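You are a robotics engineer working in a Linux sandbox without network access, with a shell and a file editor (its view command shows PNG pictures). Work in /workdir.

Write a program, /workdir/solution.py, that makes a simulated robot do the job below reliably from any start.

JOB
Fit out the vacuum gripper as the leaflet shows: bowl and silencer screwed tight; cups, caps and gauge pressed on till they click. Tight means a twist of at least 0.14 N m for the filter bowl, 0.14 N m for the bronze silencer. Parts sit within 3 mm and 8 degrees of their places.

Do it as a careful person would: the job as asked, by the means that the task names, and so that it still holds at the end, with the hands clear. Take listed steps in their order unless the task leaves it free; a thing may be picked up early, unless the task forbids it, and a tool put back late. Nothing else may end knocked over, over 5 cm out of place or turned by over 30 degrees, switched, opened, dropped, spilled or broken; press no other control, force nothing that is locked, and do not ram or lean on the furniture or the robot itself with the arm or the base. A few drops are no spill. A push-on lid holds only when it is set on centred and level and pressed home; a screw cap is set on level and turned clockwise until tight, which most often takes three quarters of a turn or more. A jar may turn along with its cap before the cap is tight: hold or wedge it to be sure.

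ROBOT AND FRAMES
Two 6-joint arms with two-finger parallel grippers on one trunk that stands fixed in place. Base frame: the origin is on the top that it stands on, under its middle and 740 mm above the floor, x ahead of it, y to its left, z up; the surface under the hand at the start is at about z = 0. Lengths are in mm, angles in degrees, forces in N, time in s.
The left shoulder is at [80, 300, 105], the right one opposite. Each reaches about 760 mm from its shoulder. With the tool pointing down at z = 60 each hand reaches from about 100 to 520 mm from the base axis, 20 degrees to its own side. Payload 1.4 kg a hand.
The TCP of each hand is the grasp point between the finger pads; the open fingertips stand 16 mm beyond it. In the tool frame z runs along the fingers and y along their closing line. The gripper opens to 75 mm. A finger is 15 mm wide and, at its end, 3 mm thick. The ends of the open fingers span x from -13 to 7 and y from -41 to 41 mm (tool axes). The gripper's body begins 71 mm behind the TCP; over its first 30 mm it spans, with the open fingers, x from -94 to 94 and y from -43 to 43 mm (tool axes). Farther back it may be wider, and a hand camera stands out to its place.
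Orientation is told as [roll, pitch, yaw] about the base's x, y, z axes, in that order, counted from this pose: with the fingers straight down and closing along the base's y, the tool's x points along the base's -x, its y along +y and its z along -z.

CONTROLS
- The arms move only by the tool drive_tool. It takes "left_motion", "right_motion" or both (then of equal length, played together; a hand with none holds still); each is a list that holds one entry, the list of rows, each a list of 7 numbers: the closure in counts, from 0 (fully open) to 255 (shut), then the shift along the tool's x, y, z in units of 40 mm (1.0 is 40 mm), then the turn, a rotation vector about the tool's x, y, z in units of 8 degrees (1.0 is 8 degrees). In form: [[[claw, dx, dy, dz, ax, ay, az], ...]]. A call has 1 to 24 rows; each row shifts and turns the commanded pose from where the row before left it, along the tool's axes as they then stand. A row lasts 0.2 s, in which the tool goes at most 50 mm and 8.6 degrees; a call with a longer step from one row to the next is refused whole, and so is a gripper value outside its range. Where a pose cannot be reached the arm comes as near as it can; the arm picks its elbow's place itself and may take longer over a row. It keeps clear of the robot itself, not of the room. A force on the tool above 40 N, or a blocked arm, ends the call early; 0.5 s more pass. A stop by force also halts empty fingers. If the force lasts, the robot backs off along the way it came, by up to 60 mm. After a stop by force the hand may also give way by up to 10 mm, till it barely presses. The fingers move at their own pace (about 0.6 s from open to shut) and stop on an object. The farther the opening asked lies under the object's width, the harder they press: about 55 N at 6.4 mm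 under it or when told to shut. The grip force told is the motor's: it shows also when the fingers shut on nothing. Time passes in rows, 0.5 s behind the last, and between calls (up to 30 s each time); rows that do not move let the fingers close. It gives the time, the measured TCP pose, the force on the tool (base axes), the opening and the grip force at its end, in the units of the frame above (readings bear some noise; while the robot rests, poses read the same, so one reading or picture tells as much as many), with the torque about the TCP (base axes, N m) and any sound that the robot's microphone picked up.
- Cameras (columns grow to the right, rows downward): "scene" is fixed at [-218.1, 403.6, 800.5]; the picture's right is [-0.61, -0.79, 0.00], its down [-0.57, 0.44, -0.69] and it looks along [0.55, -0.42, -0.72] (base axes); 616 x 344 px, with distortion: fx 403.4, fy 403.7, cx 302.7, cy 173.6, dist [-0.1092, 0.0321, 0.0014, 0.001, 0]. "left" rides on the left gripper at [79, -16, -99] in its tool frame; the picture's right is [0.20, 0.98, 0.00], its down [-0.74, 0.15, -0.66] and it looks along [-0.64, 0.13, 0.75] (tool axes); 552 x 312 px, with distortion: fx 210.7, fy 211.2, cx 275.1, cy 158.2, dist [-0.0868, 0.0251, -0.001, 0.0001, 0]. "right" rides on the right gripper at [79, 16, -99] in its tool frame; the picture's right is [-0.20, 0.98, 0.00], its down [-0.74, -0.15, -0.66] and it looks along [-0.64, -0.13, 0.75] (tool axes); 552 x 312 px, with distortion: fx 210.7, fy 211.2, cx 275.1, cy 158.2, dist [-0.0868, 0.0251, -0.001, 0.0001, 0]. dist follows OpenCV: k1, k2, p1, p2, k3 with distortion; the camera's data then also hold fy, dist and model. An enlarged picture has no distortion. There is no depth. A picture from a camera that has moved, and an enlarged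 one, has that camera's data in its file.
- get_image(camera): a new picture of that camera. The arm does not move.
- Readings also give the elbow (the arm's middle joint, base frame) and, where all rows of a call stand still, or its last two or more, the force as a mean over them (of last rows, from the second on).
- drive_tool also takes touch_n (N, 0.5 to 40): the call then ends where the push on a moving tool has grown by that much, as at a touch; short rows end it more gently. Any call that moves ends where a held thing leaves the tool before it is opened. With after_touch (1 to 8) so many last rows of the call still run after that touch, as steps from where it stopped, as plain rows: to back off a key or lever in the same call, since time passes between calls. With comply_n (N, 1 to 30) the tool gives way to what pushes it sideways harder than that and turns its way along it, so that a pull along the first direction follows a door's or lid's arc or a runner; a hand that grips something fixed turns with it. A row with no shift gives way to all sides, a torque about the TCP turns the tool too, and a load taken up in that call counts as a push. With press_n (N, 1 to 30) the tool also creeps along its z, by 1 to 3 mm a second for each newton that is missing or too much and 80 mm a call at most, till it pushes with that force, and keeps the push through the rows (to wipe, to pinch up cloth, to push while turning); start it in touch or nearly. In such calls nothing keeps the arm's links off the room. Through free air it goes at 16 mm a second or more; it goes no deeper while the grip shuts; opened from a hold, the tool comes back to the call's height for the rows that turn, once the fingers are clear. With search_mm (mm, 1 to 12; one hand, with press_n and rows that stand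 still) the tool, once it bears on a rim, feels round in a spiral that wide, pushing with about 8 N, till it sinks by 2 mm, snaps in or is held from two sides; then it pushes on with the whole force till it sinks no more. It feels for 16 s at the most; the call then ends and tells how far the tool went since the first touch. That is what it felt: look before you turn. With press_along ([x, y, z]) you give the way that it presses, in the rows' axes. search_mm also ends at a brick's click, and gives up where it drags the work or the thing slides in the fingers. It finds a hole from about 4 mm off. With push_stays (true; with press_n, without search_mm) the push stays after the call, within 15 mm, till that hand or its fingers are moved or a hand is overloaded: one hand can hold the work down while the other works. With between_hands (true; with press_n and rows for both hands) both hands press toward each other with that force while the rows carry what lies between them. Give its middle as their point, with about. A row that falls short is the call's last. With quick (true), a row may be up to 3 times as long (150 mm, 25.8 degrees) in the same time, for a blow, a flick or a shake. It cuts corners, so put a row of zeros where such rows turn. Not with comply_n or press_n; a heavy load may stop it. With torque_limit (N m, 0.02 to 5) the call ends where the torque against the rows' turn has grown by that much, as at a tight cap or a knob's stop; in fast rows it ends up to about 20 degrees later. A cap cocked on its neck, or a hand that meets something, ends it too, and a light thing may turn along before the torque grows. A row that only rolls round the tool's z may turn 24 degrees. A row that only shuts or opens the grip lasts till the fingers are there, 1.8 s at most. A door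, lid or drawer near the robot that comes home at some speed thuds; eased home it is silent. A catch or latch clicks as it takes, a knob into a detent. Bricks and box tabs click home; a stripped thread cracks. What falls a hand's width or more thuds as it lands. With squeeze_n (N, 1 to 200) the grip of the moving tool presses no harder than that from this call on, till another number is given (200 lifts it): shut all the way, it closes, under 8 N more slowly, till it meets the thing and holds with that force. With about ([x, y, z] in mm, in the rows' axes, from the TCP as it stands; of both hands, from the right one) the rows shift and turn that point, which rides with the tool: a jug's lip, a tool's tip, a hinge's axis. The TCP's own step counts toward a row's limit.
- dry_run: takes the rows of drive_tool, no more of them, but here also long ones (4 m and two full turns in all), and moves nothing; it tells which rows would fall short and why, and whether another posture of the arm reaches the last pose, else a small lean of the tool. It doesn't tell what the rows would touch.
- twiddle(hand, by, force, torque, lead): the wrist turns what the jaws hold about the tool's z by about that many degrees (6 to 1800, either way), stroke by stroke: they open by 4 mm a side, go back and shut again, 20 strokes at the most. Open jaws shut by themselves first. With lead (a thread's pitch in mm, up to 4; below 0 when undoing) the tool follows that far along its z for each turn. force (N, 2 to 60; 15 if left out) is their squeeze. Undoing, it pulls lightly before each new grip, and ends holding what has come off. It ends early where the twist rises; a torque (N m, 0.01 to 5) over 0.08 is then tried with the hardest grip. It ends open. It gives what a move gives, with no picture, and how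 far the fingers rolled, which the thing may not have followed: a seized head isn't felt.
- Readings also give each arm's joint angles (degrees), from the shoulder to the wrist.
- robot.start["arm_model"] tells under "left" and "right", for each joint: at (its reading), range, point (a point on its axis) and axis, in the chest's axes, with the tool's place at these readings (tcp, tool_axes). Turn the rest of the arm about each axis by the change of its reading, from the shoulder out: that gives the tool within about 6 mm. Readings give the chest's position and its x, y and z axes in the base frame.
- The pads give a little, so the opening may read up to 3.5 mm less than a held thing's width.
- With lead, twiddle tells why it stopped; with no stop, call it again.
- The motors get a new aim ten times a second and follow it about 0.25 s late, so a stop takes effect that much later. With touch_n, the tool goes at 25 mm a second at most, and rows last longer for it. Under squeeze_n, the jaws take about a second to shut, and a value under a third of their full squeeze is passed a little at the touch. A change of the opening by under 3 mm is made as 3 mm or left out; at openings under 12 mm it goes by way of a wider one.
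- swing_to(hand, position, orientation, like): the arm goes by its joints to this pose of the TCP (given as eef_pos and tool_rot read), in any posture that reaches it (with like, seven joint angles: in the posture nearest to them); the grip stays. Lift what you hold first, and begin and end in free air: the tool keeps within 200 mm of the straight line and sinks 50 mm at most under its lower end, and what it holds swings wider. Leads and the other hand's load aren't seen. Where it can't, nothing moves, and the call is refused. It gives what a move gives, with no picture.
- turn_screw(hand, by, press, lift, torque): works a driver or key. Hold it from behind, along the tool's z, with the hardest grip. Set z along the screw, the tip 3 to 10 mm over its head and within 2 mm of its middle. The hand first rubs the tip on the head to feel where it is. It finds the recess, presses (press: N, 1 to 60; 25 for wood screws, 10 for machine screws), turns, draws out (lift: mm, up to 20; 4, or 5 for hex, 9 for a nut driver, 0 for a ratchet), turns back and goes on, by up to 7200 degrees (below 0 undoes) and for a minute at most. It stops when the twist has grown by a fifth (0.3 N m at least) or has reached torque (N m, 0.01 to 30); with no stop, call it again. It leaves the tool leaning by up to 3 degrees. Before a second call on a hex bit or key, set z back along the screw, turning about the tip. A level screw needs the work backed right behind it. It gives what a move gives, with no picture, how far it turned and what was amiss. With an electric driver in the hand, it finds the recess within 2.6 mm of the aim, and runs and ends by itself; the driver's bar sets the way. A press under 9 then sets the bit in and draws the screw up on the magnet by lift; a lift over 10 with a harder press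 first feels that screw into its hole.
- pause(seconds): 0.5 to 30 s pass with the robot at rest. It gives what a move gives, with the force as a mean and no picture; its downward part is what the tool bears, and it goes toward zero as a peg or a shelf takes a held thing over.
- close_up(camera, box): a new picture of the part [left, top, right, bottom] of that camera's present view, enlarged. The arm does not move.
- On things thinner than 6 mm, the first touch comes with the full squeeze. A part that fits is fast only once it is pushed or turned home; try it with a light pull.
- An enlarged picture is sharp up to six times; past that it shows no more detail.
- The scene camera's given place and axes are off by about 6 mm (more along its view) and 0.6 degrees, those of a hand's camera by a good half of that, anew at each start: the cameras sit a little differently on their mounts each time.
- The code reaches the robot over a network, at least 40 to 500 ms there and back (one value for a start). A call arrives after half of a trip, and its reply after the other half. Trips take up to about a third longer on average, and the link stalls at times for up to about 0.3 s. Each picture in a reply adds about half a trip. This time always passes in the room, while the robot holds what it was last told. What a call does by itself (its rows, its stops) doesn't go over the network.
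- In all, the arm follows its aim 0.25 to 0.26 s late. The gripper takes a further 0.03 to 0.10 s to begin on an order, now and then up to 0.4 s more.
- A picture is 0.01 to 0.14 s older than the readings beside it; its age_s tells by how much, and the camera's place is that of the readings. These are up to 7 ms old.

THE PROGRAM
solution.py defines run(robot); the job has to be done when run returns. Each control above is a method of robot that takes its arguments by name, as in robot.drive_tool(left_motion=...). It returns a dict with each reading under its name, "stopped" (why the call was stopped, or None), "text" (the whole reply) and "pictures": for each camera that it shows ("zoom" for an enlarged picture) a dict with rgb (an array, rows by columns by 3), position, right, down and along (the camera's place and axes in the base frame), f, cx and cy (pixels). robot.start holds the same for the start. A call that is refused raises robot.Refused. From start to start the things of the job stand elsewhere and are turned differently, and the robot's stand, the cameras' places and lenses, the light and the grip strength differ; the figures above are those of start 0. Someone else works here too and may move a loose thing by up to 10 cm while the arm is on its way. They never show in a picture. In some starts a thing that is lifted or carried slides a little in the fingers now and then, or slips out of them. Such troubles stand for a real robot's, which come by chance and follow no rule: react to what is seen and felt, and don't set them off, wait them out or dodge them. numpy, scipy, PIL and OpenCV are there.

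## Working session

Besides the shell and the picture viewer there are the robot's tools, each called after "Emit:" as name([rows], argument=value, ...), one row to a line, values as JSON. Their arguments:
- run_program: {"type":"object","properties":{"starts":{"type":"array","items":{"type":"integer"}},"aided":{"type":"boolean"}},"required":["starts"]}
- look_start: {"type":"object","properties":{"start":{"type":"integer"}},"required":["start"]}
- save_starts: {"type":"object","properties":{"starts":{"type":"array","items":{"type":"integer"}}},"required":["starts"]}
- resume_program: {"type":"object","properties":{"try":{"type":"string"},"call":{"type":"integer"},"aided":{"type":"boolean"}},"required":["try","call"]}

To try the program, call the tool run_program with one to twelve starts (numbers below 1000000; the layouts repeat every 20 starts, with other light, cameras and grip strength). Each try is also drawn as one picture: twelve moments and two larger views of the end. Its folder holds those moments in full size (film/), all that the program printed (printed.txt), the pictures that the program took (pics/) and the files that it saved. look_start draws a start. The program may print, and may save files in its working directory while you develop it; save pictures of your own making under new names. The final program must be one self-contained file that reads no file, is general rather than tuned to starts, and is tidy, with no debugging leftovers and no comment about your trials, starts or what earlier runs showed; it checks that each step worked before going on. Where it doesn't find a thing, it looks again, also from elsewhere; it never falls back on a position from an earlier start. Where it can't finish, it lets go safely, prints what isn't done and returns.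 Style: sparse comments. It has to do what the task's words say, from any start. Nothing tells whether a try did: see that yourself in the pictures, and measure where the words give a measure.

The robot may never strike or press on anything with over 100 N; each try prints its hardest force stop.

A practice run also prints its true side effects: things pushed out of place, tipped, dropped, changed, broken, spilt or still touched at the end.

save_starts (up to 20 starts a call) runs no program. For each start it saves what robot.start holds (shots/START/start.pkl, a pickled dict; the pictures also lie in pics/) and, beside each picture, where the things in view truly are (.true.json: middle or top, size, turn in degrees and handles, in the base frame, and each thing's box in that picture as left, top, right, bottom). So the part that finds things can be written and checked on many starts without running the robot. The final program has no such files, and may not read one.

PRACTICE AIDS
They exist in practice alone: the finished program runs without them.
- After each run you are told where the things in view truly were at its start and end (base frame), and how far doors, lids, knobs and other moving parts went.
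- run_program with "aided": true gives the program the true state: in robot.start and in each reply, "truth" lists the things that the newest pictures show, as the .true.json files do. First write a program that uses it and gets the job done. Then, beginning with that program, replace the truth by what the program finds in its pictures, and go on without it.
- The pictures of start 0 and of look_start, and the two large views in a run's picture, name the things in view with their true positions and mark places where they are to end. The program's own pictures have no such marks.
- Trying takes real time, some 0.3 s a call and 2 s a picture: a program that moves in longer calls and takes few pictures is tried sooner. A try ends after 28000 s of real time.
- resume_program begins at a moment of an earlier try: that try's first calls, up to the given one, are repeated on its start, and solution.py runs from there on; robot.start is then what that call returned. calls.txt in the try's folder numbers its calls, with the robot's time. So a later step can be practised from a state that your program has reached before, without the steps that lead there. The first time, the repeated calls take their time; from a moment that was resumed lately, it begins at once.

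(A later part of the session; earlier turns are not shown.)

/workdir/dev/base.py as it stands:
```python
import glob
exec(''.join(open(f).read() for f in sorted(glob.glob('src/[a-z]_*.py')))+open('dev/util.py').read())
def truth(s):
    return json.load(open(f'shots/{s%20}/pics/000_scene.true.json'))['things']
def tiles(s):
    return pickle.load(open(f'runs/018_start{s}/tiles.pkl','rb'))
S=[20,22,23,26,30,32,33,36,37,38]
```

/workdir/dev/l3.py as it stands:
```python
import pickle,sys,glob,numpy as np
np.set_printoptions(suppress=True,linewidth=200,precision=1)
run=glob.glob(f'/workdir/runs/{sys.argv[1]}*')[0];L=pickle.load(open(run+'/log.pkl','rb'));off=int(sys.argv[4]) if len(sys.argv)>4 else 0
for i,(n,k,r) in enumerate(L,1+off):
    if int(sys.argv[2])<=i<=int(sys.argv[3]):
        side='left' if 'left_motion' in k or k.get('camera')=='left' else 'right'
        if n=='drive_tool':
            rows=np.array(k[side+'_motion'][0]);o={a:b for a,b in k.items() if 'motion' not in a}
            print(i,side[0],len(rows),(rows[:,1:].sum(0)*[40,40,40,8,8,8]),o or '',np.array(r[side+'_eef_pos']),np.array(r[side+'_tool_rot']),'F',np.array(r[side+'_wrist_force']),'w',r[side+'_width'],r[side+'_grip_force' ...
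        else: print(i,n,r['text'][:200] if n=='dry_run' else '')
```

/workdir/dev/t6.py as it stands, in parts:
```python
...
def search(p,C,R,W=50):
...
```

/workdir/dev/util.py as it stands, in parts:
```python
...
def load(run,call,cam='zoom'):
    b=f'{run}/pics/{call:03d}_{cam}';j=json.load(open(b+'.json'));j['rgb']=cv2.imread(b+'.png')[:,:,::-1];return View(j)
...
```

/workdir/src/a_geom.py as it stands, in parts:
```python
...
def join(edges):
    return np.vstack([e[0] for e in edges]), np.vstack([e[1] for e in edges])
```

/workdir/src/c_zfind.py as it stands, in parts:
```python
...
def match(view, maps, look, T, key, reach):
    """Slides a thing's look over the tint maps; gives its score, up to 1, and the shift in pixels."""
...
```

```bash
cd /workdir; python3 - <<'E'
import json
j=json.load(open('shots/4/pics/000_scene.true.json'))
print(j.keys())
for t in j['things']: print({k:v for k,v in t.items() if k!='box'})
for k in j:
    if k!='things': print(k,j[k])
E
ls runs/021_start64 | grep -v '^[nv][0-9]' | head -40; cat runs/021_start64/printed.txt
```

```text
dict_keys(['time_s', 'things'])
{'name': 'spacer sleeve', 'centre': [267.0, -2.0, 13.0], 'size': [19.0, 19.0, 25.0], 'yaw': -179.0, 'tilt': 0, 'foot_top_z': [0.0, 25.0]}
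{'name': 'spacer sleeve', 'centre': [379.0, 130.0, 13.0], 'size': [19.0, 19.0, 25.0], 'yaw': 175.0, 'tilt': 0, 'foot_top_z': [0.0, 25.0]}
{'name': 'spacer sleeve', 'centre': [343.0, 248.0, 13.0], 'size': [19.0, 19.0, 25.0], 'yaw': 66.0, 'tilt': 0, 'foot_top_z': [0.0, 25.0]}
{'name': 'spacer sleeve', 'centre': [216.0, 78.0, 13.0], 'size': [19.0, 19.0, 25.0], 'yaw': 47.0, 'tilt': 0, 'foot_top_z': [0.0, 25.0]}
{'name': 'filter element', 'centre': [211.0, -228.0, 13.0], 'size': [24.0, 24.0, 26.0], 'yaw': -3.0, 'tilt': 0, 'foot_top_z': [0.0, 26.0]}
{'name': 'ejector cartridge', 'centre': [485.0, -155.0, 22.0], 'size': [17.0, 17.0, 43.0], 'yaw': 76.0, 'tilt': 0, 'foot_top_z': [0.0, 43.0]}
{'name': 'suction cup', 'centre': [286.0, 48.0, 18.0], 'size': [35.0, 35.0, 36.0], 'yaw': -110.0, 'tilt': 0, 'foot_top_z': [0.0, 36.0]}
{'name': 'suction cup', 'centre': [219.0, -11.0, 18.0], 'size': [35.0, 35.0, 36.0], 'yaw': -5.0, 'tilt': 0, 'foot_top_z': [0.0, 36.0]}
{'name': 'suction cup', 'centre': [451.0, 153.0, 18.0], 'size': [35.0, 35.0, 36.0], 'yaw': 55.0, 'tilt': 0, 'foot_top_z': [0.0, 36.0]}
{'name': 'suction cup', 'centre': [495.0, -10.0, 18.0], 'size': [35.0, 35.0, 36.0], 'yaw': -157.0, 'tilt': 0, 'foot_top_z': [0.0, 36.0]}
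{'name': 'blanking cap', 'centre': [301.0, -45.0, 9.0], 'size': [16.0, 16.0, 18.0], 'yaw': -138.0, 'tilt': 0, 'foot_top_z': [0.0, 18.0]}
{'name': 'filter bowl', 'centre': [273.0, -99.0, 22.0], 'size': [41.0, 41.0, 44.0], 'yaw': -175.0, 'tilt': 0, 'foot_top_z': [0.0, 44.0]}
{'name': 'bronze silencer', 'centre': [235.0, -375.0, 16.0], 'size': [32.0, 32.0, 45.0], 'yaw': 179.0, 'tilt': 90, 'foot_top_z': [0.0, 32.0]}
{'name': 'vacuum gauge', 'centre': [344.0, -388.0, 38.0], 'size': [40.0, 40.0, 34.0], 'yaw': -121.0, 'tilt': 0, 'foot_top_z': [21.0, 55.0]}
{'name': 'parts stand', 'centre': [356.0, -366.0, 17.0], 'size': [100.0, 44.0, 34.0], 'yaw': -121.0, 'tilt': 0, 'foot_top_z': [0.0, 34.0]}
{'name': 'gripper leaflet', 'centre': [657.0, -79.0, 133.0], 'size': [420.0, 193.0, 265.0], 'yaw': -93.0, 'tilt': 0, 'foot_top_z': [0.0, 265.0]}
time_s 0.0
calls.txt
film
film.png
log.pkl
log.txt
pics
printed.txt
solution.py
state_0.pkl
state_1.pkl
state_10.pkl
state_11.pkl
state_12.pkl
state_13.pkl
state_14.pkl
state_15.pkl
state_2.pkl
state_3.pkl
state_4.pkl
state_5.pkl
state_6.pkl
state_7.pkl
state_8.pkl
state_9.pkl
done calls 1194 t 1571.4 cpu 242
```

```bash
cd /workdir; cat > dev/t30.py <<'E'
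import re,json,glob,numpy as np
for run in sorted(glob.glob('runs/02[01]_start*')):
    s=int(run.split('start')[1]);txt=open(run+'/log.txt').read()
    if '\ncup plan' not in txt: continue
    tr=[np.array(t['centre'][:2]) for t in json.load(open(f'shots/{s%20}/pics/000_scene.true.json'))['things'] if t['name']=='suction cup']
    pos=list(tr);stem=0;print('==',s,len(tr))
    eps=('cup plan'+txt.split('\ncup plan',1)[1]).split('cup plan')[1:]
    for e in eps:
        m=re.match(r' *([\d.]+) (\w+) tilt (\d+) at \[(.*?)\] (\d+)',e);p=np.array(m[4].split(),float)[:2]
        d=[np.linalg.norm(p-q) for q in pos];i=int(np.argmin(d))
        ws=re.findall(r'\n   held ([\d.]+) \[',e);o=re.search(r'cup opening (.*)',e)
        sd=re.search(r'set down [\d.]+ \[(.*?)\]',e)
        if ws: print(f' cup {i} ({d[i]:.0f}) stem {stem} {m[2][0]} tilt {m[3]:>2} open {o[1] if o else 0:>4} call {m[5]:>4}',' '.join(ws[:5]),'| blocked',e.count('blocked'),'SNAP' if 'home foot' in e else 'setdown' if sd and 'cup:' not in e else 'FAIL')
        if sd: pos[i]=np.array(sd[1].split(),float)[:2]
        if 'saved' in e: stem+=1;pos[i]=np.array([9999,9999.])
E
python3 dev/t30.py
```

```text
== 41 4
 cup 2 (3) stem 0 l tilt  7 open    0 call  810 25.8 25.8 | blocked 0 SNAP
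 cup 3 (11) stem 1 l tilt 14 open    0 call  840 25.2 30.9 | blocked 0 SNAP
 cup 0 (5) stem 2 l tilt  7 open    0 call  874 25.8 29.1 | blocked 0 SNAP
 cup 1 (1) stem 3 l tilt  0 open    0 call  904 25.8 30.0 | blocked 0 SNAP
== 59 4
 cup 2 (16) stem 0 l tilt 14 open    0 call  623 25.8 25.8 31.9 | blocked 0 FAIL
 cup 2 (1) stem 0 l tilt 14 open    0 call  676 25.2 25.2 | blocked 0 SNAP
 cup 1 (18) stem 1 r tilt 21 open    0 call  709 26.3 26.3 31.9 | blocked 0 FAIL
 cup 3 (20) stem 1 l tilt 21 open    0 call  782 25.5 29.1 | blocked 0 SNAP
 cup 0 (17) stem 2 l tilt 14 open    0 call  817 25.8 29.1 | blocked 0 SNAP
 cup 1 (29) stem 3 l tilt 47 open    0 call  852 25.2 28.8 | blocked 0 SNAP
== 60 4
 cup 2 (12) stem 0 r tilt  7 open    0 call  712 25.7 25.7 | blocked 0 SNAP
 cup 1 (9) stem 1 r tilt  0 open   31 call  747 30.6 30.6 30.6 31.5 | blocked 1 FAIL
 cup 1 (0) stem 1 r tilt  7 open   31 call  809 30.1 31.7 | blocked 0 SNAP
 cup 0 (9) stem 2 r tilt  7 open 29.5 call  845 28.2 32.3 | blocked 0 SNAP
 cup 3 (16) stem 3 l tilt 28 open   28 call  882 28.4 30.8 32.8 | blocked 1 SNAP
== 62 4
 cup 2 (11) stem 0 l tilt 14 open 29.5 call  929 28.8 28.8 28.8 28.8 28.8 | blocked 8 FAIL
 cup 3 (20) stem 0 l tilt 14 open 29.5 call 1049 28.6 28.6 28.6 28.6 28.6 | blocked 8 FAIL
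 cup 0 (7) stem 0 l tilt 14 open 29.5 call 1181 28.7 28.7 28.7 28.8 28.8 | blocked 8 FAIL
 cup 1 (14) stem 0 l tilt 14 open 29.5 call 1301 29.5 31.6 | blocked 0 SNAP
 cup 2 (19) stem 1 l tilt  7 open   28 call 1345 28.0 28.0 | blocked 0 setdown
 cup 2 (19) stem 1 r tilt 47 open   28 call 1369 27.4 27.4 27.4 27.4 27.4 | blocked 8 FAIL
 cup 3 (21) stem 1 l tilt  7 open   28 call 1528 28.1 28.1 | blocked 0 setdown
 cup 0 (117) stem 1 l tilt  1 open   28 call 1562 26.9 26.9 | blocked 0 setdown
 cup 3 (4) stem 1 r tilt  5 open   28 call 1626 26.9 27.0 | blocked 0 setdown
 cup 2 (35) stem 1 l tilt 24 open   28 call 1658 26.7 26.7 | blocked 0 setdown
 cup 0 (11) stem 1 r tilt 47 open   28 call 1683 27.2 32.1 32.8 | blocked 1 SNAP
 cup 2 (67) stem 2 l tilt 24 open    0 call 1759 23.2 23.2 | blocked 0 setdown
== 64 4
 cup 1 (4) stem 0 r tilt 14 open   31 call  705 30.2 32.3 | blocked 0 SNAP
 cup 0 (6) stem 1 r tilt  7 open 29.5 call  742 29.8 29.8 29.6 30.6 | blocked 1 FAIL
 cup 0 (1) stem 1 r tilt  7 open 29.5 call  807 29.8 29.8 31.5 | blocked 0 FAIL
 cup 0 (1) stem 1 r tilt  7 open 29.5 call  852 28.1 28.1 27.9 | blocked 1 SNAP
 cup 2 (15) stem 2 l tilt 21 open   28 call  899 27.6 27.6 27.7 27.7 27.6 | blocked 7 FAIL
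 cup 3 (16) stem 2 r tilt 21 open   28 call 1038 28.7 32.9 33.8 | blocked 1 SNAP
 cup 2 (7) stem 3 r tilt 47 open    0 call 1093 25.8 31.2 33.1 32.5 | blocked 1 FAIL
 cup 2 (5) stem 3 r tilt  7 open    0 call 1155 25.6 30.8 | blocked 0 SNAP
== 65 4
 cup 0 (5) stem 0 l tilt 14 open    0 call  763 25.7 25.7 32.3 | blocked 1 SNAP
 cup 2 (17) stem 1 l tilt 28 open   31 call  817 29.4 29.4 29.4 29.4 29.4 | blocked 8 FAIL
 cup 1 (14) stem 1 l tilt 28 open   31 call  952 30.0 30.0 30.0 30.0 30.0 | blocked 8 FAIL
 cup 1 (4) stem 1 r tilt 14 open   31 call 1069 29.4 29.4 29.4 31.4 | blocked 2 SNAP
 cup 3 (14) stem 2 l tilt 14 open 29.5 call 1131 29.0 31.0 | blocked 0 SNAP
 cup 2 (36) stem 3 l tilt 47 open   28 call 1176 28.1 32.3 | blocked 0 SNAP
== 66 4
 cup 0 (3) stem 0 r tilt 14 open 29.5 call  833 28.7 28.7 20.5 | blocked 0 FAIL
 cup 0 (0) stem 0 r tilt 14 open 29.5 call  889 28.7 28.7 28.7 28.7 28.4 | blocked 8 FAIL
 cup 0 (6) stem 0 r tilt 14 open 29.5 call 1017 28.4 28.4 28.4 28.4 28.4 | blocked 8 FAIL
 cup 0 (5) stem 0 r tilt 14 open 29.5 call 1133 28.7 28.7 28.4 28.4 28.4 | blocked 8 FAIL
 cup 3 (7) stem 0 r tilt 14 open 29.5 call 1262 28.4 28.4 28.4 28.4 28.4 | blocked 8 FAIL
 cup 3 (3) stem 0 r tilt 14 open 29.5 call 1374 30.0 30.0 30.0 30.0 30.0 | blocked 8 FAIL
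 cup 2 (10) stem 0 l tilt 21 open 29.5 call 1507 29.7 29.7 29.7 29.7 29.7 | blocked 6 FAIL
 cup 1 (11) stem 0 l tilt 21 open 29.5 call 1647 29.4 31.7 | blocked 0 SNAP
 cup 0 (35) stem 1 r tilt 47 open   28 call 1716 28.1 28.1 28.1 28.1 28.1 | blocked 4 FAIL
 cup 2 (11) stem 1 r tilt 47 open   28 call 1816 28.1 28.1 28.1 28.1 28.1 | blocked 7 FAIL
 cup 2 (16) stem 1 r tilt 29 open   28 call 1959 27.7 27.7 | blocked 0 setdown
 cup 2 (3) stem 1 r tilt 14 open   28 call 1982 28.1 28.1 28.1 28.1 28.1 | blocked 4 FAIL
 cup 2 (2) stem 1 r tilt 14 open   28 call 2076 28.4 28.4 28.4 28.4 28.4 | blocked 8 FAIL
 cup 0 (17) stem 1 r tilt 47 open   28 call 2205 28.1 28.1 28.1 28.1 28.1 | blocked 8 FAIL
 cup 0 (14) stem 1 r tilt 47 open   28 call 2341 28.7 28.7 28.7 28.4 28.4 | blocked 3 FAIL
 cup 0 (3) stem 1 r tilt  7 open   28 call 2434 28.4 28.4 20.5 | blocked 0 FAIL
 cup 0 (0) stem 1 r tilt 14 open   28 call 2491 28.4 28.4 28.4 28.4 28.4 | blocked 6 FAIL
 cup 3 (19) stem 1 l tilt 47 open   28 call 2616 28.1 28.1 | blocked 0 setdown
== 67 4
 cup 2 (5) stem 0 l tilt 14 open   31 call  702 29.8 29.6 | blocked 0 SNAP
 cup 0 (16) stem 1 l tilt 21 open 29.5 call  742 29.9 29.9 29.9 29.9 29.9 | blocked 7 FAIL
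 cup 1 (11) stem 1 l tilt 21 open 29.5 call  908 28.3 28.3 28.3 28.3 28.3 | blocked 5 FAIL
 cup 3 (10) stem 1 l tilt 28 open 29.5 call 1033 28.9 31.4 | blocked 0 SNAP
 cup 1 (9) stem 2 r tilt 47 open   28 call 1077 28.2 28.2 28.2 28.2 27.8 | blocked 3 FAIL
 cup 1 (15) stem 2 r tilt 47 open   28 call 1167 28.8 28.8 28.8 | blocked 1 SNAP
 cup 0 (48) stem 3 r tilt 36 open    0 call 1223 24.6 24.6 | blocked 0 setdown
 cup 0 (4) stem 3 r tilt  7 open    0 call 1247 25.4 28.9 32.4 | blocked 1 SNAP
== 68 4
 cup 3 (8) stem 0 r tilt 14 open   28 call  708 28.6 28.6 28.6 28.4 28.4 | blocked 8 FAIL
 cup 3 (4) stem 0 r tilt 14 open   28 call  826 28.3 28.3 28.3 28.3 28.3 | blocked 8 FAIL
 cup 3 (2) stem 0 r tilt 14 open   28 call  946 28.6 28.6 28.6 32.4 | blocked 2 SNAP
 cup 2 (10) stem 1 r tilt 14 open    0 call 1005 26.3 26.3 26.3 26.3 26.3 | blocked 6 FAIL
 cup 1 (8) stem 1 r tilt 14 open    0 call 1119 25.7 29.9 | blocked 0 SNAP
 cup 0 (9) stem 2 l tilt 21 open   31 call 1157 30.1 32.2 | blocked 0 SNAP
 cup 2 (15) stem 3 l tilt 29 open 29.5 call 1203 29.8 29.8 | blocked 0 setdown
 cup 2 (4) stem 3 r tilt  7 open 29.5 call 1229 28.8 32.9 | blocked 0 SNAP
== 69 4
 cup 3 (14) stem 0 l tilt 14 open 29.5 call  704 28.4 28.4 28.4 28.4 28.3 | blocked 8 FAIL
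 cup 1 (21) stem 0 l tilt 14 open 29.5 call  828 28.1 31.8 | blocked 0 SNAP
 cup 0 (13) stem 1 r tilt 21 open   28 call  867 28.4 28.4 28.5 28.5 28.5 | blocked 5 FAIL
 cup 2 (9) stem 1 r tilt 21 open   28 call  969 27.9 27.9 27.9 27.8 27.8 | blocked 5 FAIL
 cup 3 (35) stem 1 l tilt 47 open   28 call 1088 28.4 28.4 | blocked 0 setdown
 cup 3 (2) stem 1 r tilt  7 open   28 call 1112 28.2 30.8 | blocked 0 SNAP
 cup 0 (13) stem 2 l tilt 47 open    0 call 1153 26.7 33.0 33.1 | blocked 1 SNAP
 cup 2 (150) stem 2 l tilt 14 open    0 call 1209 33.4 33.4 | blocked 0 SNAP
 cup 0 (56) stem 3 l tilt 47 open   31 call 1254 30.2 32.2 32.9 | blocked 1 SNAP
 cup 0 (264) stem 3 r tilt 14 open   31 call 1313 33.3 33.3 | blocked 0 SNAP
== 70 4
 cup 3 (16) stem 0 l tilt  7 open    0 call  660 25.2 25.2 | blocked 0 SNAP
 cup 0 (17) stem 1 l tilt 14 open   31 call  695 31.1 31.1 | blocked 0 SNAP
 cup 1 (17) stem 2 l tilt  0 open 29.5 call  730 28.6 32.5 | blocked 0 SNAP
 cup 2 (14) stem 3 l tilt 28 open   28 call  767 28.0 31.6 | blocked 0 SNAP
== 71 4
 cup 2 (8) stem 0 l tilt 14 open   31 call  932 30.8 30.8 | blocked 0 SNAP
 cup 1 (7) stem 1 l tilt 14 open 29.5 call  971 28.4 28.4 28.4 28.4 28.4 | blocked 7 FAIL
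 cup 0 (9) stem 1 l tilt 14 open 29.5 call 1118 29.7 29.7 29.7 29.7 29.7 | blocked 8 FAIL
 cup 3 (8) stem 1 l tilt 14 open 29.5 call 1244 29.7 32.1 | blocked 0 SNAP
 cup 1 (7) stem 2 r tilt 47 open   28 call 1303 28.6 28.6 | blocked 0 setdown
 cup 1 (2) stem 2 l tilt  7 open   28 call 1331 28.4 28.4 | blocked 0 SNAP
 cup 0 (17) stem 3 l tilt  7 open    0 call 1369 26.7 26.7 | blocked 0 setdown
 cup 0 (18) stem 3 l tilt 29 open    0 call 1393 27.0 27.0 | blocked 0 setdown
 cup 0 (3) stem 3 l tilt 14 open    0 call 1415 25.1 32.4 | blocked 0 SNAP
== 73 3
 cup 1 (23) stem 0 l tilt 21 open   28 call  671 27.5 32.0 | blocked 0 SNAP
 cup 0 (439) stem 1 r tilt 14 open    0 call  711 25.9 25.9 | blocked 0 SNAP
 cup 2 (160) stem 2 l tilt 14 open   31 call  753 29.4 31.4 | blocked 0 SNAP
 cup 0 (13883) stem 3 r tilt 21 open 29.5 call  792 29.2 31.4 | blocked 0 SNAP
```

```bash
cd /workdir; sed -n '/^cup: it does not go on 1503/,$p' runs/021_start62/log.txt | cut -c1-170 | head -120
```

```text
cup: it does not go on 1503
      [1504] drive_tool: stops so far: 1, the hardest at 44 N
      [1505] drive_tool: stops so far: 1, the hardest at 44 N
      [1506] drive_tool: stops so far: 1, the hardest at 44 N
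      [1507] drive_tool: stops so far: 1, the hardest at 44 N
   set down 89.8 [163.   76.9  28. ] 108 1507
      [1509] drive_tool: stops so far: 1, the hardest at 44 N
      [1510] drive_tool: stops so far: 1, the hardest at 44 N
   held 27.4 [-1.2 -0.3 -0.2 -0.1  1.5  0.3]
      [1513] drive_tool: stops so far: 1, the hardest at 44 N
      [1514] drive_tool: stops so far: 1, the hardest at 44 N
      [1515] drive_tool: stops so far: 1, the hardest at 44 N
      [1516] drive_tool: stops so far: 1, the hardest at 44 N
      [1517] drive_tool: stops so far: 1, the hardest at 44 N
      [1518] drive_tool: stops so far: 1, the hardest at 44 N
      [1519] drive_tool: stops so far: 1, the hardest at 44 N
      [1520] drive_tool: stops so far: 1, the hardest at 44 N
cup plan 43.2 right tilt 47 at [160.5  62.4  15.6] 1520
      [1522] drive_tool: stops so far: 1, the hardest at 44 N
      [1524] loose 0.47 9 [-0.2  3.3  0.6 -0.4 -0.  -0.1]
cup: it is no longer where it was 1524
      [1525] drive_tool: stops so far: 1, the hardest at 44 N
      [1526] drive_tool: stops so far: 1, the hardest at 44 N
      [1527] drive_tool: stops so far: 1, the hardest at 44 N
      [1528] drive_tool: stops so far: 1, the hardest at 44 N
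cup plan 72.5 left tilt 7 at [439.5 391.9  15.6] 1528
      [1530] drive_tool: stops so far: 1, the hardest at 44 N
      [1532] drive_tool: stops so far: 1, the hardest at 44 N
      [1535] drive_tool: stops so far: 1, the hardest at 44 N
      [1536] drive_tool: stops so far: 1, the hardest at 44 N
   cup opening 28
      [1538] drive_tool: stops so far: 1, the hardest at 44 N
      [1539] drive_tool: stops so far: 1, the hardest at 44 N
   held 28.1 [ 0.8 -0.  -0.5 -0.   1.1  0.2]
   set down 67.2 [153.8  77.   17.7] 90 1540
      [1542] drive_tool: stops so far: 1, the hardest at 44 N
      [1544] held 0.33 62 [-4.   0.7  1.8  0.   0.4 -0.1]
   held 28.1 [ 0. -0. -0.  0. -0.  0.]
      [1545] drive_tool: stops so far: 1, the hardest at 44 N | stopped in row 5 (left hand): the held thing left the tool; the commanded pose is now the measured one
      [1546] drive_tool: stops so far: 1, the hardest at 44 N
      [1547] drive_tool: stops so far: 1, the hardest at 44 N
      [1548] drive_tool: stops so far: 1, the hardest at 44 N
      [1549] drive_tool: stops so far: 1, the hardest at 44 N
      [1550] drive_tool: stops so far: 1, the hardest at 44 N
      [1551] drive_tool: stops so far: 1, the hardest at 44 N
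cup plan 37.9 right tilt 47 at [160.1  58.8  15.6] 1551
      [1553] drive_tool: stops so far: 1, the hardest at 44 N
      [1555] drive_tool: stops so far: 1, the hardest at 44 N
      [1556] drive_tool: stops so far: 1, the hardest at 44 N
      [1558] loose 0.42 65 [ 4.7  3.6 -5.2 -5.3 -0.1 -0.6]
cup: it is no longer where it was 1558
      [1559] drive_tool: stops so far: 1, the hardest at 44 N
      [1560] drive_tool: stops so far: 1, the hardest at 44 N
      [1561] drive_tool: stops so far: 1, the hardest at 44 N
      [1562] drive_tool: stops so far: 1, the hardest at 44 N
cup plan 73.4 left tilt 1 at [451.1 187.4  15.6] 1562
      [1564] drive_tool: stops so far: 1, the hardest at 44 N
      [1566] drive_tool: stops so far: 1, the hardest at 44 N
      [1569] drive_tool: stops so far: 1, the hardest at 44 N
      [1570] drive_tool: stops so far: 1, the hardest at 44 N
   cup opening 28
      [1572] drive_tool: stops so far: 1, the hardest at 44 N
      [1573] drive_tool: stops so far: 1, the hardest at 44 N
   held 26.9 [ 0.5 -0.3  1.3  0.  -0.2 -0.2]
   set down 69.3 [249.  -35.7  17.7] 90 1574
      [1576] drive_tool: stops so far: 1, the hardest at 44 N
   held 26.9 [-0.  -0.  -0.1  0.  -0.  -0.2]
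      [1579] drive_tool: stops so far: 1, the hardest at 44 N
      [1580] drive_tool: stops so far: 1, the hardest at 44 N
      [1581] drive_tool: stops so far: 1, the hardest at 44 N
      [1582] drive_tool: stops so far: 1, the hardest at 44 N
      [1583] drive_tool: stops so far: 1, the hardest at 44 N
      [1584] drive_tool: stops so far: 1, the hardest at 44 N
      [1585] drive_tool: stops so far: 1, the hardest at 44 N
      [1586] drive_tool: stops so far: 1, the hardest at 44 N
cup plan 41.4 left tilt 47 at [240.7 -21.9  15.6] 1586
      [1588] drive_tool: stops so far: 1, the hardest at 44 N
      [1591] drive_tool: stops so far: 1, the hardest at 44 N
cup: it is not between the fingers 1592
      [1593] drive_tool: stops so far: 1, the hardest at 44 N
      [1594] drive_tool: stops so far: 1, the hardest at 44 N
      [1595] drive_tool: stops so far: 1, the hardest at 44 N
      [1596] drive_tool: stops so far: 1, the hardest at 44 N
      [1598] drive_tool: stops so far: 1, the hardest at 44 N
      [1600] drive_tool: stops so far: 1, the hardest at 44 N
      [1605] drive_tool: stops so far: 1, the hardest at 44 N
      [1611] drive_tool: stops so far: 1, the hardest at 44 N
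cup plan 49.5 left tilt 35 at [239.9 -20.5  15.6] 1613
      [1615] drive_tool: stops so far: 1, the hardest at 44 N
      [1617] drive_tool: stops so far: 1, the hardest at 44 N
      [1620] drive_tool: stops so far: 1, the hardest at 44 N
      [1621] drive_tool: stops so far: 1, the hardest at 44 N
cup: it is not between the fingers 1622
      [1623] drive_tool: stops so far: 1, the hardest at 44 N
      [1624] drive_tool: stops so far: 1, the hardest at 44 N
      [1625] drive_tool: stops so far: 1, the hardest at 44 N
      [1626] drive_tool: stops so far: 1, the hardest at 44 N
cup plan 73.9 right tilt 5 at [154.6  80.6  15.6] 1626
      [1628] drive_tool: stops so far: 1, the hardest at 44 N
      [1630] drive_tool: stops so far: 1, the hardest at 44 N
      [1631] drive_tool: stops so far: 1, the hardest at 44 N
      [1634] drive_tool: stops so far: 1, the hardest at 44 N
      [1635] drive_tool: stops so far: 1, the hardest at 44 N
   cup opening 28
      [1637] drive_tool: stops so far: 1, the hardest at 44 N
      [1638] drive_tool: stops so far: 1, the hardest at 44 N | stopped in row 1 (right hand): the held thing left the tool; the commanded pose is now the measured one
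   held 26.9 [ 1.   0.2  0.5 -0.1 -0.1  0.3]
   set down 67.7 [249.  -24.3  17.7] 90 1639
      [1641] drive_tool: stops so far: 1, the hardest at 44 N
   held 27.0 [ 2.1 -0.1  0.  -0.1 -6.3  0.3]
      [1644] drive_tool: stops so far: 1, the hardest at 44 N
      [1645] drive_tool: stops so far: 1, the hardest at 44 N
      [1646] drive_tool: stops so far: 1, the hardest at 44 N
      [1647] drive_tool: stops so far: 1, the hardest at 44 N
      [1648] drive_tool: stops so far: 1, the hardest at 44 N
      [1649] drive_tool: stops so far: 1, the hardest at 44 N
      [1650] drive_tool: stops so far: 1, the hardest at 44 N
cup plan 44.4 right tilt 47 at [239.4 -40.2  15.6] 1650
      [1652] drive_tool: stops so far: 1, the hardest at 44 N
      [1654] loose 0.00 0 [0. 0. 0. 0. 0. 0.]
```

```bash
cd /workdir; cat dev/m.py; python3 dev/m.py 021_start62 3 .55 1524 1544 1558 1589 1592 1619 1622 1654 1755 1791 1805 1818
```

```text
import sys,glob,cv2,numpy as np
exec(open('/workdir/dev/util.py').read())
run=glob.glob(f'/workdir/runs/{sys.argv[1]}*')[0];n=int(sys.argv[2]);sc=float(sys.argv[3]);fs=[]
for a in sys.argv[4:]:
    fs+=sorted(glob.glob(f'{run}/n{int(a):04d}_*.jpg') or glob.glob(f'{run}/pics/{int(a):03d}_*.png')) if a.isdigit() else sorted(glob.glob(f'{run}/{a}'))
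mosaic([cv2.resize(cv2.imread(f),(828,472)) for f in fs],n,'/workdir/pics/a.png',sc)
```

View /workdir/pics/a.png

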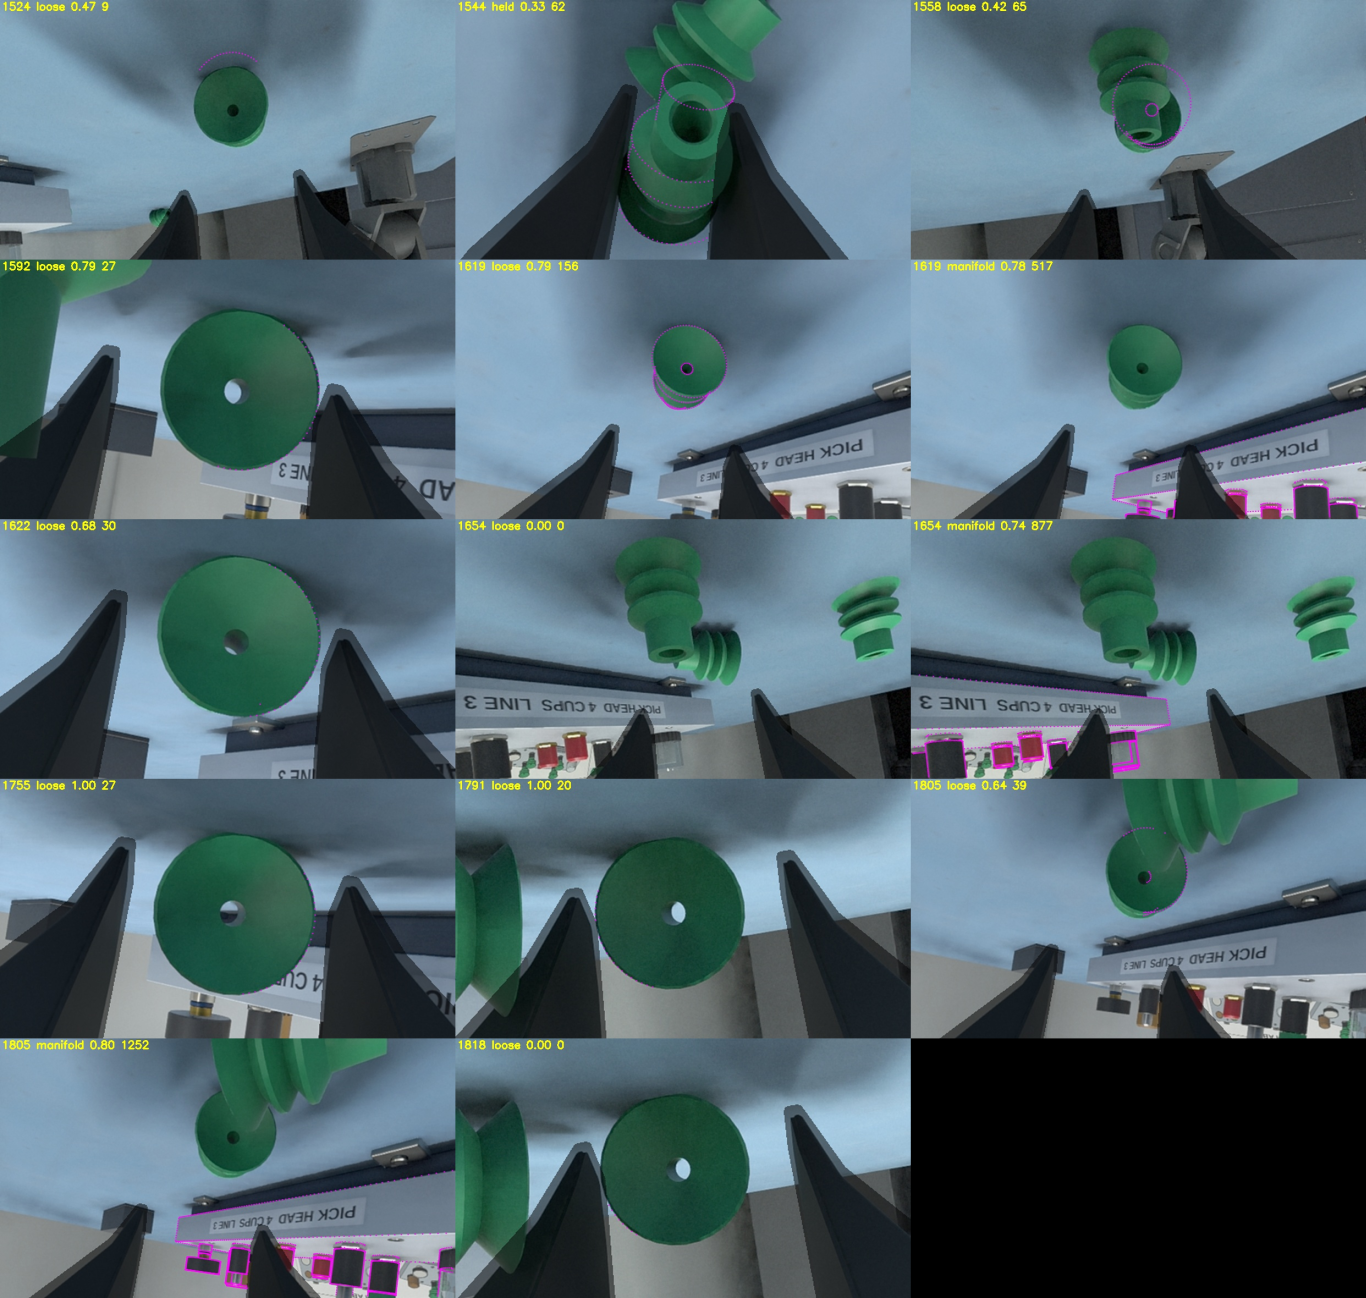

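```bash
cd /workdir; cat runs/021_start72/log.txt | cut -c1-170 | head -24; echo; grep -n -B6 -A3 "stops so far" runs/021_start62/log.txt | head -40 | cut -c1-300; echo;  grep -n -B8 -A3 "stops so far" runs/021_start65/log.txt | head -40 | cut -c1-300
```

```text
manifold [ 390. -100.    0.] 0.8046875
leaflet [ 580.  -162.     0.    -0.     0.    -1.5] 0.975
missing []
saved 0 at call 118 t 213.4
cap plan 12.8 right tilt 7 at [ 256.9 -209.5    9. ] 118
   held 14.6 [ 0.3  0.3 -0.8  0.1  0.8  0. ]
   held 14.6 [ 0.  -0.  -0.1 -0.   0.  -0. ]
      [146] drive_tool: heard: snap
    home foot [0.  0.5 3.5] lean [-0.6 -0.5] F [0.9 1.1 8.9] tq [-8. 12.  0.] lag [ 0.1  1.2 18.2] w 14.3 t 249.2
   result [-0.1  0.5 -1.   0.4  0.7  0. ]
saved 1 at call 151 t 253.3
cap: it cannot be grasped 151
cap: it cannot be grasped 160
cap: it cannot be grasped 167
cap: it cannot be grasped 174
cap: it cannot be grasped 181
cap: it cannot be grasped 188
cap: it cannot be grasped 195
cap: it cannot be grasped 202
cap: it cannot be grasped 209
cap: it cannot be grasped 216
cap: it cannot be grasped 223
cap: it cannot be grasped 230
cap: it cannot be grasped 237

145-   blocked [ 5.9 -5.2 38.4]
146-   held 28.7 [-4.  -0.5  0.8 -0.6  7.2  0.1]
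147-   blocked [ 3.3 -3.2 40.5]
148-cup: it does not go on 1027
149-   set down 4028.1 [417.3 278.4   1.6] 10 1031
150-   held 28.7 [-5.1 -0.4  0.3 -0.6  8.1  0.3]
151:      [1038] drive_tool: stops so far: 1, the hardest at 44 N | stopped in row 4 (left hand): the force on the tool passed its limit at 44 N (the readings are from after the stop); the commanded pose is now the measured one
152:      [1039] drive_tool: stops so far: 1, the hardest at 44 N
153:      [1040] drive_tool: stops so far: 1, the hardest at 44 N
154:      [1041] drive_tool: stops so far: 1, the hardest at 44 N
155-cup plan 12.5 left tilt 14 at [420.7 273.6  18.1] 1041
156:      [1043] drive_tool: stops so far: 1, the hardest at 44 N
157-      [1045] loose 0.34 69 [-18.6 -21.1  -2.2  -0.   -0.   -0. ]
158-cup: it is no longer where it was 1045
159:      [1046] drive_tool: stops so far: 1, the hardest at 44 N
160:      [1047] drive_tool: stops so far: 1, the hardest at 44 N
161:      [1048] drive_tool: stops so far: 1, the hardest at 44 N
162:      [1049] drive_tool: stops so far: 1, the hardest at 44 N
163-cup plan 12.9 left tilt 14 at [515.7 227.   18.1] 1049
164:      [1051] drive_tool: stops so far: 1, the hardest at 44 N
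165:      [1054] drive_tool: stops so far: 1, the hardest at 44 N
166:      [1055] drive_tool: stops so far: 1, the hardest at 44 N
167:      [1057] drive_tool: stops so far: 1, the hardest at 44 N
168:      [1058] drive_tool: stops so far: 1, the hardest at 44 N
169:      [1059] drive_tool: stops so far: 1, the hardest at 44 N
170-   cup opening 29.5
171:      [1060] drive_tool: stops so far: 1, the hardest at 44 N | stopped in row 1 (left hand): the held thing left the tool; the commanded pose is now the measured one
172:      [1061] drive_tool: stops so far: 1, the hardest at 44 N
173-   held 28.6 [ 0.6  0.7 -0.4  0.8  0.4  0.2]
174:      [1064] drive_tool: stops so far: 1, the hardest at 44 N
175-   held 28.6 [ 0.1  0.1 -0.1  0.2  0.1  0. ]
176:      [1068] drive_tool: stops so far: 1, the hardest at 44 N
177:      [1070] drive_tool: stops so far: 1, the hardest at 44 N
178:      [1071] drive_tool: stops so far: 1, the hardest at 44 N
179:      [1072] drive_tool: stops so far: 1, the hardest at 44 N
180:      [1073] drive_tool: stops so far: 1, the hardest at 44 N
181:      [1074] drive_tool: stops so far: 1, the hardest at 44 N
182-   blocked [ 2.9 -2.2 39.9]
183:      [1075] drive_tool: stops so far: 1, the hardest at 44 N
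184-   held 28.6 [-1.1  0.1  0.2  0.2  1.9  0. ]

151-      [901] held 0.53 111 [-4.8 -0.1  0.8  1.4  7.9  1.9]
152-   held 29.4 [-4.8 -0.1  0.8  1.4  7.9  1.9]
153-   blocked [ 3.9 -2.8 39.6]
154-   held 29.4 [-1.  -0.   0.4 -0.3  5.2 -1.4]
155-   blocked [ 3.9 -3.9 41.4]
156-cup: it does not go on 926
157-   set down 4026.2 [181.1 -57.1   1.6] 10 930
158-   held 29.4 [-4.   0.8  0.8  0.5  8.4  0.6]
159:      [938] drive_tool: stops so far: 1, the hardest at 46 N | stopped in row 3 (left hand): the force on the tool passed its limit at 46 N (the readings are from after the stop); the commanded pose is now the measured one
160:      [939] drive_tool: stops so far: 1, the hardest at 46 N
161:      [940] drive_tool: stops so far: 1, the hardest at 46 N
162:      [941] drive_tool: stops so far: 1, the hardest at 46 N
163-cup plan 10.8 right tilt 14 at [184.7 -58.1  18.1] 941
164:      [943] drive_tool: stops so far: 1, the hardest at 46 N
165:      [944] drive_tool: stops so far: 1, the hardest at 46 N
166:      [946] drive_tool: stops so far: 1, the hardest at 46 N
167-      [948] loose 0.45 117 [25.5  9.5  3.1  0.1  0.1 -0. ]
168-cup: it is no longer where it was 948
169:      [949] drive_tool: stops so far: 1, the hardest at 46 N
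170:      [950] drive_tool: stops so far: 1, the hardest at 46 N
171:      [951] drive_tool: stops so far: 1, the hardest at 46 N
172:      [952] drive_tool: stops so far: 1, the hardest at 46 N
173-cup plan 20.1 left tilt 28 at [327.  171.9  16.8] 952
174:      [954] drive_tool: stops so far: 1, the hardest at 46 N
175:      [956] drive_tool: stops so far: 1, the hardest at 46 N
176:      [959] drive_tool: stops so far: 1, the hardest at 46 N
177:      [960] drive_tool: stops so far: 1, the hardest at 46 N
178-   cup opening 31
179:      [962] drive_tool: stops so far: 1, the hardest at 46 N
180:      [963] drive_tool: stops so far: 1, the hardest at 46 N | stopped in row 1 (left hand): the held thing left the tool; the commanded pose is now the measured one
181-   held 30.0 [-0.5  0.3  0.1  0.4 -0.4  0.2]
182:      [966] drive_tool: stops so far: 1, the hardest at 46 N
183-   held 30.0 [ 0.3 -0.1 -0.1 -0.3 -0.2 -0.1]
184:      [970] drive_tool: stops so far: 1, the hardest at 46 N
185:      [972] drive_tool: stops so far: 1, the hardest at 46 N
186:      [974] drive_tool: stops so far: 1, the hardest at 46 N
187:      [976] drive_tool: stops so far: 1, the hardest at 46 N
188:      [977] drive_tool: stops so far: 1, the hardest at 46 N
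189:      [978] drive_tool: stops so far: 1, the hardest at 46 N
190:      [979] drive_tool: stops so far: 1, the hardest at 46 N
```

```bash
cd /workdir; grep -B3 -A6 "no free way" runs/021_start60/log.txt runs/021_start65/log.txt runs/021_start71/log.txt -h | grep -v "stops so far"| cut -c1-200; python3 dev/l3.py 021_start60 628 642 | cut -c1-300;  python3 dev/l3.py 021_start65 642 648 | cut -c1-300; python3 dev/l3.py 021_start71 285 300 | cut -c1-300; cat dev/t21.py
```

```text
   result [ 1.3  0.4 -1.6  0.2  0.4 -0. ]
saved 10 at call 627 t 884.3
sleeve plan 27.5 left tilt 28 at [181.3 286.9  12.8] 627
sleeve: no free way 632
sleeve plan 27.6 left tilt 28 at [181.3 286.9  12.7] 636
sleeve: no free way 640
sleeve plan 30.2 left tilt 0 at [181.3 286.9  12.7] 644
   held 17.8 [-0.8  0.2  0.1  0.5  0.8  0. ]
   set down 24.7 [120.  20.   0.] 0 657
   held 17.8 [ 0. -0. -0.  0. -0.  0.]
sleeve plan 10.6 right tilt 0 at [120.4  19.2  12.8] 669
   held 17.2 [-0.4 -0.1  0.7  0.5 -0.7 -0. ]
--
   result [ 0.5  0.3 -1.3 -0.2 -0.2 -0. ]
saved 8 at call 640 t 973.5
sleeve plan 14.4 right tilt 14 at [171.6 191.4  12.8] 640
sleeve: no free way 646
sleeve plan 15.7 right tilt 14 at [171.6 191.4  12.7] 650
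   held 17.8 [-0.4 -0.3  0.8  0.  -0.5  0. ]
   held 17.8 [-0.2 -0.1  0.1 -0.1 -0.  -0. ]
    home foot [-0.2  0.1  3.3] lean [-0.1 -0.2] F [2.6 1.8 2.2] tq [-3.  5.  4.] lag [-3.2  0.6  2.3] w 17.8 t 1033.4
   result [ 1.7  0.1 -2.2  0.   0.1  0. ]
saved 9 at call 686 t 1037.4
--
   result [-0.6  0.4 -0.1 -0.1  1.  -0. ]
saved 3 at call 284 t 406.7
filter bowl plan 42.3 right tilt 0 at [ 142.4 -216.3   22.1] 284
filter bowl: no free way 289
filter bowl plan 48.2 right tilt 0 at [ 142.4 -216.3   22.1] 293
filter bowl: no free way 296
filter bowl: it cannot be grasped 300
filter bowl: it cannot be grasped 360
filter bowl plan 44.1 left tilt 28 at [ 148.6 -213.5   22.1] 394
   held 40.0 [ 0.7  0.5 -0.2  0.9 -1.6  0.5]
   set down 26.7 [320. 380.   0.] 0 409
   held 40.0 [-0.4 -0.4  0.1 -0.4  0.1 -0.2]
628 dry_run every row is in reach
629 r 20 [  46.9 -530.6 -152.9   36.9   -8.3   86.1]  [ 277.7 -510.1  220.9] [  0.3 -25.1 -43.4] F [ 1.6 -0.8  1.7] w 31.0 0.0  
630 dry_run every row is in reach
631 l 13 [255.9 -27.5 102.3 -15.2   0.2 -36.8]  [170.6 283.4  56.9] [  3.8 -24.9  82.2] F [ 2.5 -1.3  0.6] w 39.2 0.1  
632 dry_run left hand would fall short: row 2, 3, 4 (row 2: the arm would meet the robot's body; short by 28.0 mm and 0.0 degrees; no clear posture reaches the last pose from here; it does with the tool turned by
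633 l 1 [ 0.  0. -0.  0. -0. -0.]  [170.6 283.2  57. ] [  3.7 -24.9  82.2] F [ 1.3 -0.2  0.5] w 39.2 0.0  
634 l 2 [ 1.3 -2.5 -4.8  0.   0.5  0.4]  [170.9 281.6  58.7] [  3.8 -25.   82.1] F [-0.8  0.9 -0.7] w 39.2 0.0  
635 l 2 [ 0. -0. -0.  0.  0. -0.]  [171.  281.6  58.7] [  3.8 -25.   82.1] F [-0.9  1.9 -0.8] w 39.2 0.0  
636 r 1 [ 0.  0.  0. -0.  0.  0.]  [ 277.5 -510.1  220.7] [  0.3 -25.1 -43.4] F [ 1.1 -1.   1.6] w 31.0 0.1  
637 dry_run every row is in reach
638 l 24 [ 36.6 -13.6 -82.3  39.5  17.9 142.8]  [205.4 283.7 102. ] [-13.2 -25.1 -55.9] F [ 2.3 -0.7  1.8] w 39.2 0.0  
639 l 5 [ 31.2 -16.9  33.6   2.1  -2.7  26.2]  [178.2 286.3  60.6] [ -1.4 -31.3 -85. ] F [ 2.  -0.4  1.4] w 39.2 0.0  
640 dry_run left hand would fall short: row 4 (row 4: the arm would meet the robot's body; short by 5.0 mm and 0.0 degrees; another posture of the arm reaches the last pose)
641 l 1 [-0.  0. -0.  0.  0.  0.]  [178.  286.3  60.6] [ -1.5 -31.3 -84.9] F [1.2 0.3 0.3] w 39.2 0.0  
642 l 2 [-3.6  1.2 -1.4  0.2  0.3 -0.4]  [177.3 284.4  61.7] [ -1.8 -31.2 -84.7] F [-0.2  0.7 -1.8] w 39.2 0.1  
642 l 20 [  94.   495.6 -160.8  -24.2  -15.1  -72.2]  [262.7 505.9 219.9] [  0.  -24.8  46.3] F [2.6 0.4 1.4] w 31.0 0.0  
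643 dry_run every row is in reach
644 r 24 [ -95.8  670.    98.4  -26.7    6.3 -113.6]  [191.1 120.9 103.7] [ -3.3 -12.   73.7] F [-1.6 -6.4 -2.4] w 38.6 0.0  
645 r 4 [-50.9  61.3  49.6  -3.7  -4.6  -7.2]  [148.2 193.9  66. ] [ -1.2 -16.3  81. ] F [ -0.9 -10.1  -2.8] w 38.6 0.0  
646 dry_run right hand would fall short: row 3, 4 (row 3: the arm would meet the other arm; short by 7.0 mm and 0.0 degrees; no clear posture reaches the last pose from here; it does with the tool turned by [2.0,
647 l 1 [ 0.  0.  0. -0.  0. -0.]  [262.5 505.9 219.7] [  0.  -24.8  46.3] F [0.9 1.6 1.1] w 31.0 0.1  
648 r 1 [ 0.  0. -0.  0. -0.  0.]  [148.1 194.4  66.7] [ -1.2 -16.5  81.1] F [-0.1 -3.1  0. ] w 38.6 0.1  
285 dry_run every row is in reach
286 l 13 [  -6.4  324.3 -124.6  -21.6   -6.3  -51. ]  [268.  507.4 218.8] [  0.2 -24.7  45.1] F [2.2 2.5 2.7] w 35.9 0.1  
287 dry_run every row is in reach
288 r 14 [327.1 124.2 101.7   4.5  23.2 -34.7]  [ 135.3 -224.3   77.7] [ -2.4   1.5 -11.4] F [ 3.2 -0.5  1.2] w 61.8 0.0  
289 dry_run right hand would fall short: row 2, 3, 4 (row 2: the arm would meet the robot's body; short by 38.0 mm and 0.0 degrees; no clear posture reaches the last pose from here; it does with the tool turned b
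290 l 1 [ 0. -0.  0. -0. -0. -0.]  [267.9 507.4 219. ] [  0.1 -24.8  45.1] F [ 1.2 -0.5  0.4] w 35.9 0.1  
291 r 1 [ 0. -0.  0.  0.  0. -0.]  [ 135.2 -224.3   77.7] [ -2.4   1.5 -11.4] F [ 1.4 -0.6  0. ] w 61.8 0.0  
292 r 2 [-2.7 -1.6 -4.8  0.2 -0.2 -0. ]  [ 135.7 -224.9   79.9] [ -2.4   1.5 -11.3] F [-1.   1.2 -1.3] w 61.8 0.1  
293 r 7 [  0.8  -1.5 -45.   -0.   -0.    0. ]  [ 135.2 -226.4  124.5] [ -2.4   1.5 -11.3] F [-0.7  0.3 -0.8] w 61.8 0.1  
294 dry_run every row is in reach
295 r 19 [ -68.     0.6   45.9    5.7   -4.7 -109.8]  [ 138.5 -228.6   79.3] [ 1.2  2.8 98.4] F [1.1 1.4 1.3] w 61.8 0.1  
296 dry_run right hand would fall short: row 2, 4, 5 (row 2: the arm would meet the robot's body; short by 37.0 mm and 0.0 degrees; no clear posture reaches the last pose from here)
297 l 1 [ 0.  0. -0.  0. -0.  0.]  [267.8 507.5 219.2] [  0.1 -24.8  45.1] F [0.8 0.6 0.2] w 35.9 0.1  
298 r 1 [-0.  0.  0.  0. -0.  0.]  [ 138.2 -228.6   79.3] [ 1.3  2.8 98.5] F [ 1.4 -0.5  0.3] w 61.8 0.0  
299 r 2 [ 2.4 -1.7 -5.7  0.   0.3  0.1]  [ 138.5 -230.4   81.7] [ 1.4  3.1 98.5] F [-1.2 -0.3 -1.1] w 61.8 0.0  
300 r 7 [  2.    0.7 -45.    0.   -0.    0. ]  [ 139.5 -230.3  127.8] [ 1.2  2.8 98.6] F [-0.3  0.1 -1.4] w 61.8 0.0  
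exec(open('dev/base.py').read())
class R: pass
NAMES={'blanking cap':CAP,'filter element':ELEMENT,'filter bowl':BOWL,'ejector cartridge':CARTRIDGE,'bronze silencer':SILENCER,'vacuum gauge':GAUGE,'spacer sleeve':SLEEVE,'suction cup':CUP}
def bench(path):
    d=pickle.load(open(path,'rb'));r=R();r.start=d['start'];b=Bench(r);b.calibration.x,b.calibration.cov=d['x'],d['cov']
    b.loose=[Part(KINDS[k],T) for k,T in d['loose']];b.fitted=[Part(KINDS[k],T) for k,T in d['fitted']];b.leaflet,b.stand=d['leaflet'],d['stand'];return b
if __name__=='__main__':
  for s in (43,59):
    b=bench(f'runs/019_start{s}/state_seen.pkl')
    for p in sorted(b.loose,key=lambda p:KINDS.index(p.kind)):
        if p.kind in(SLEEVE,CUP) and s==59: continue
        place=np.array(p.kind.places[0]);t=time.time();c,arm,tool,hold=Planner(b,p,place).pick();t=time.time()-t
        if arm is None: print(p.kind.name,'none');continue
        c2,stop=Planner(b,p,place).onward(arm,hold)
        print(f'{p.kind.name:15s} tilt {angle(p.T[:3,2],Z):.0f} cost {c:.1f} {arm.side} pick tilt {angle(tool[:3,2],-Z):.0f} lean {angle(hold[:3,2],-Z):.0f} cpu {t:.1f}',stop is not None and (stop[:3,3].round(),round(angle(stop[:3,2],Z))))
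```

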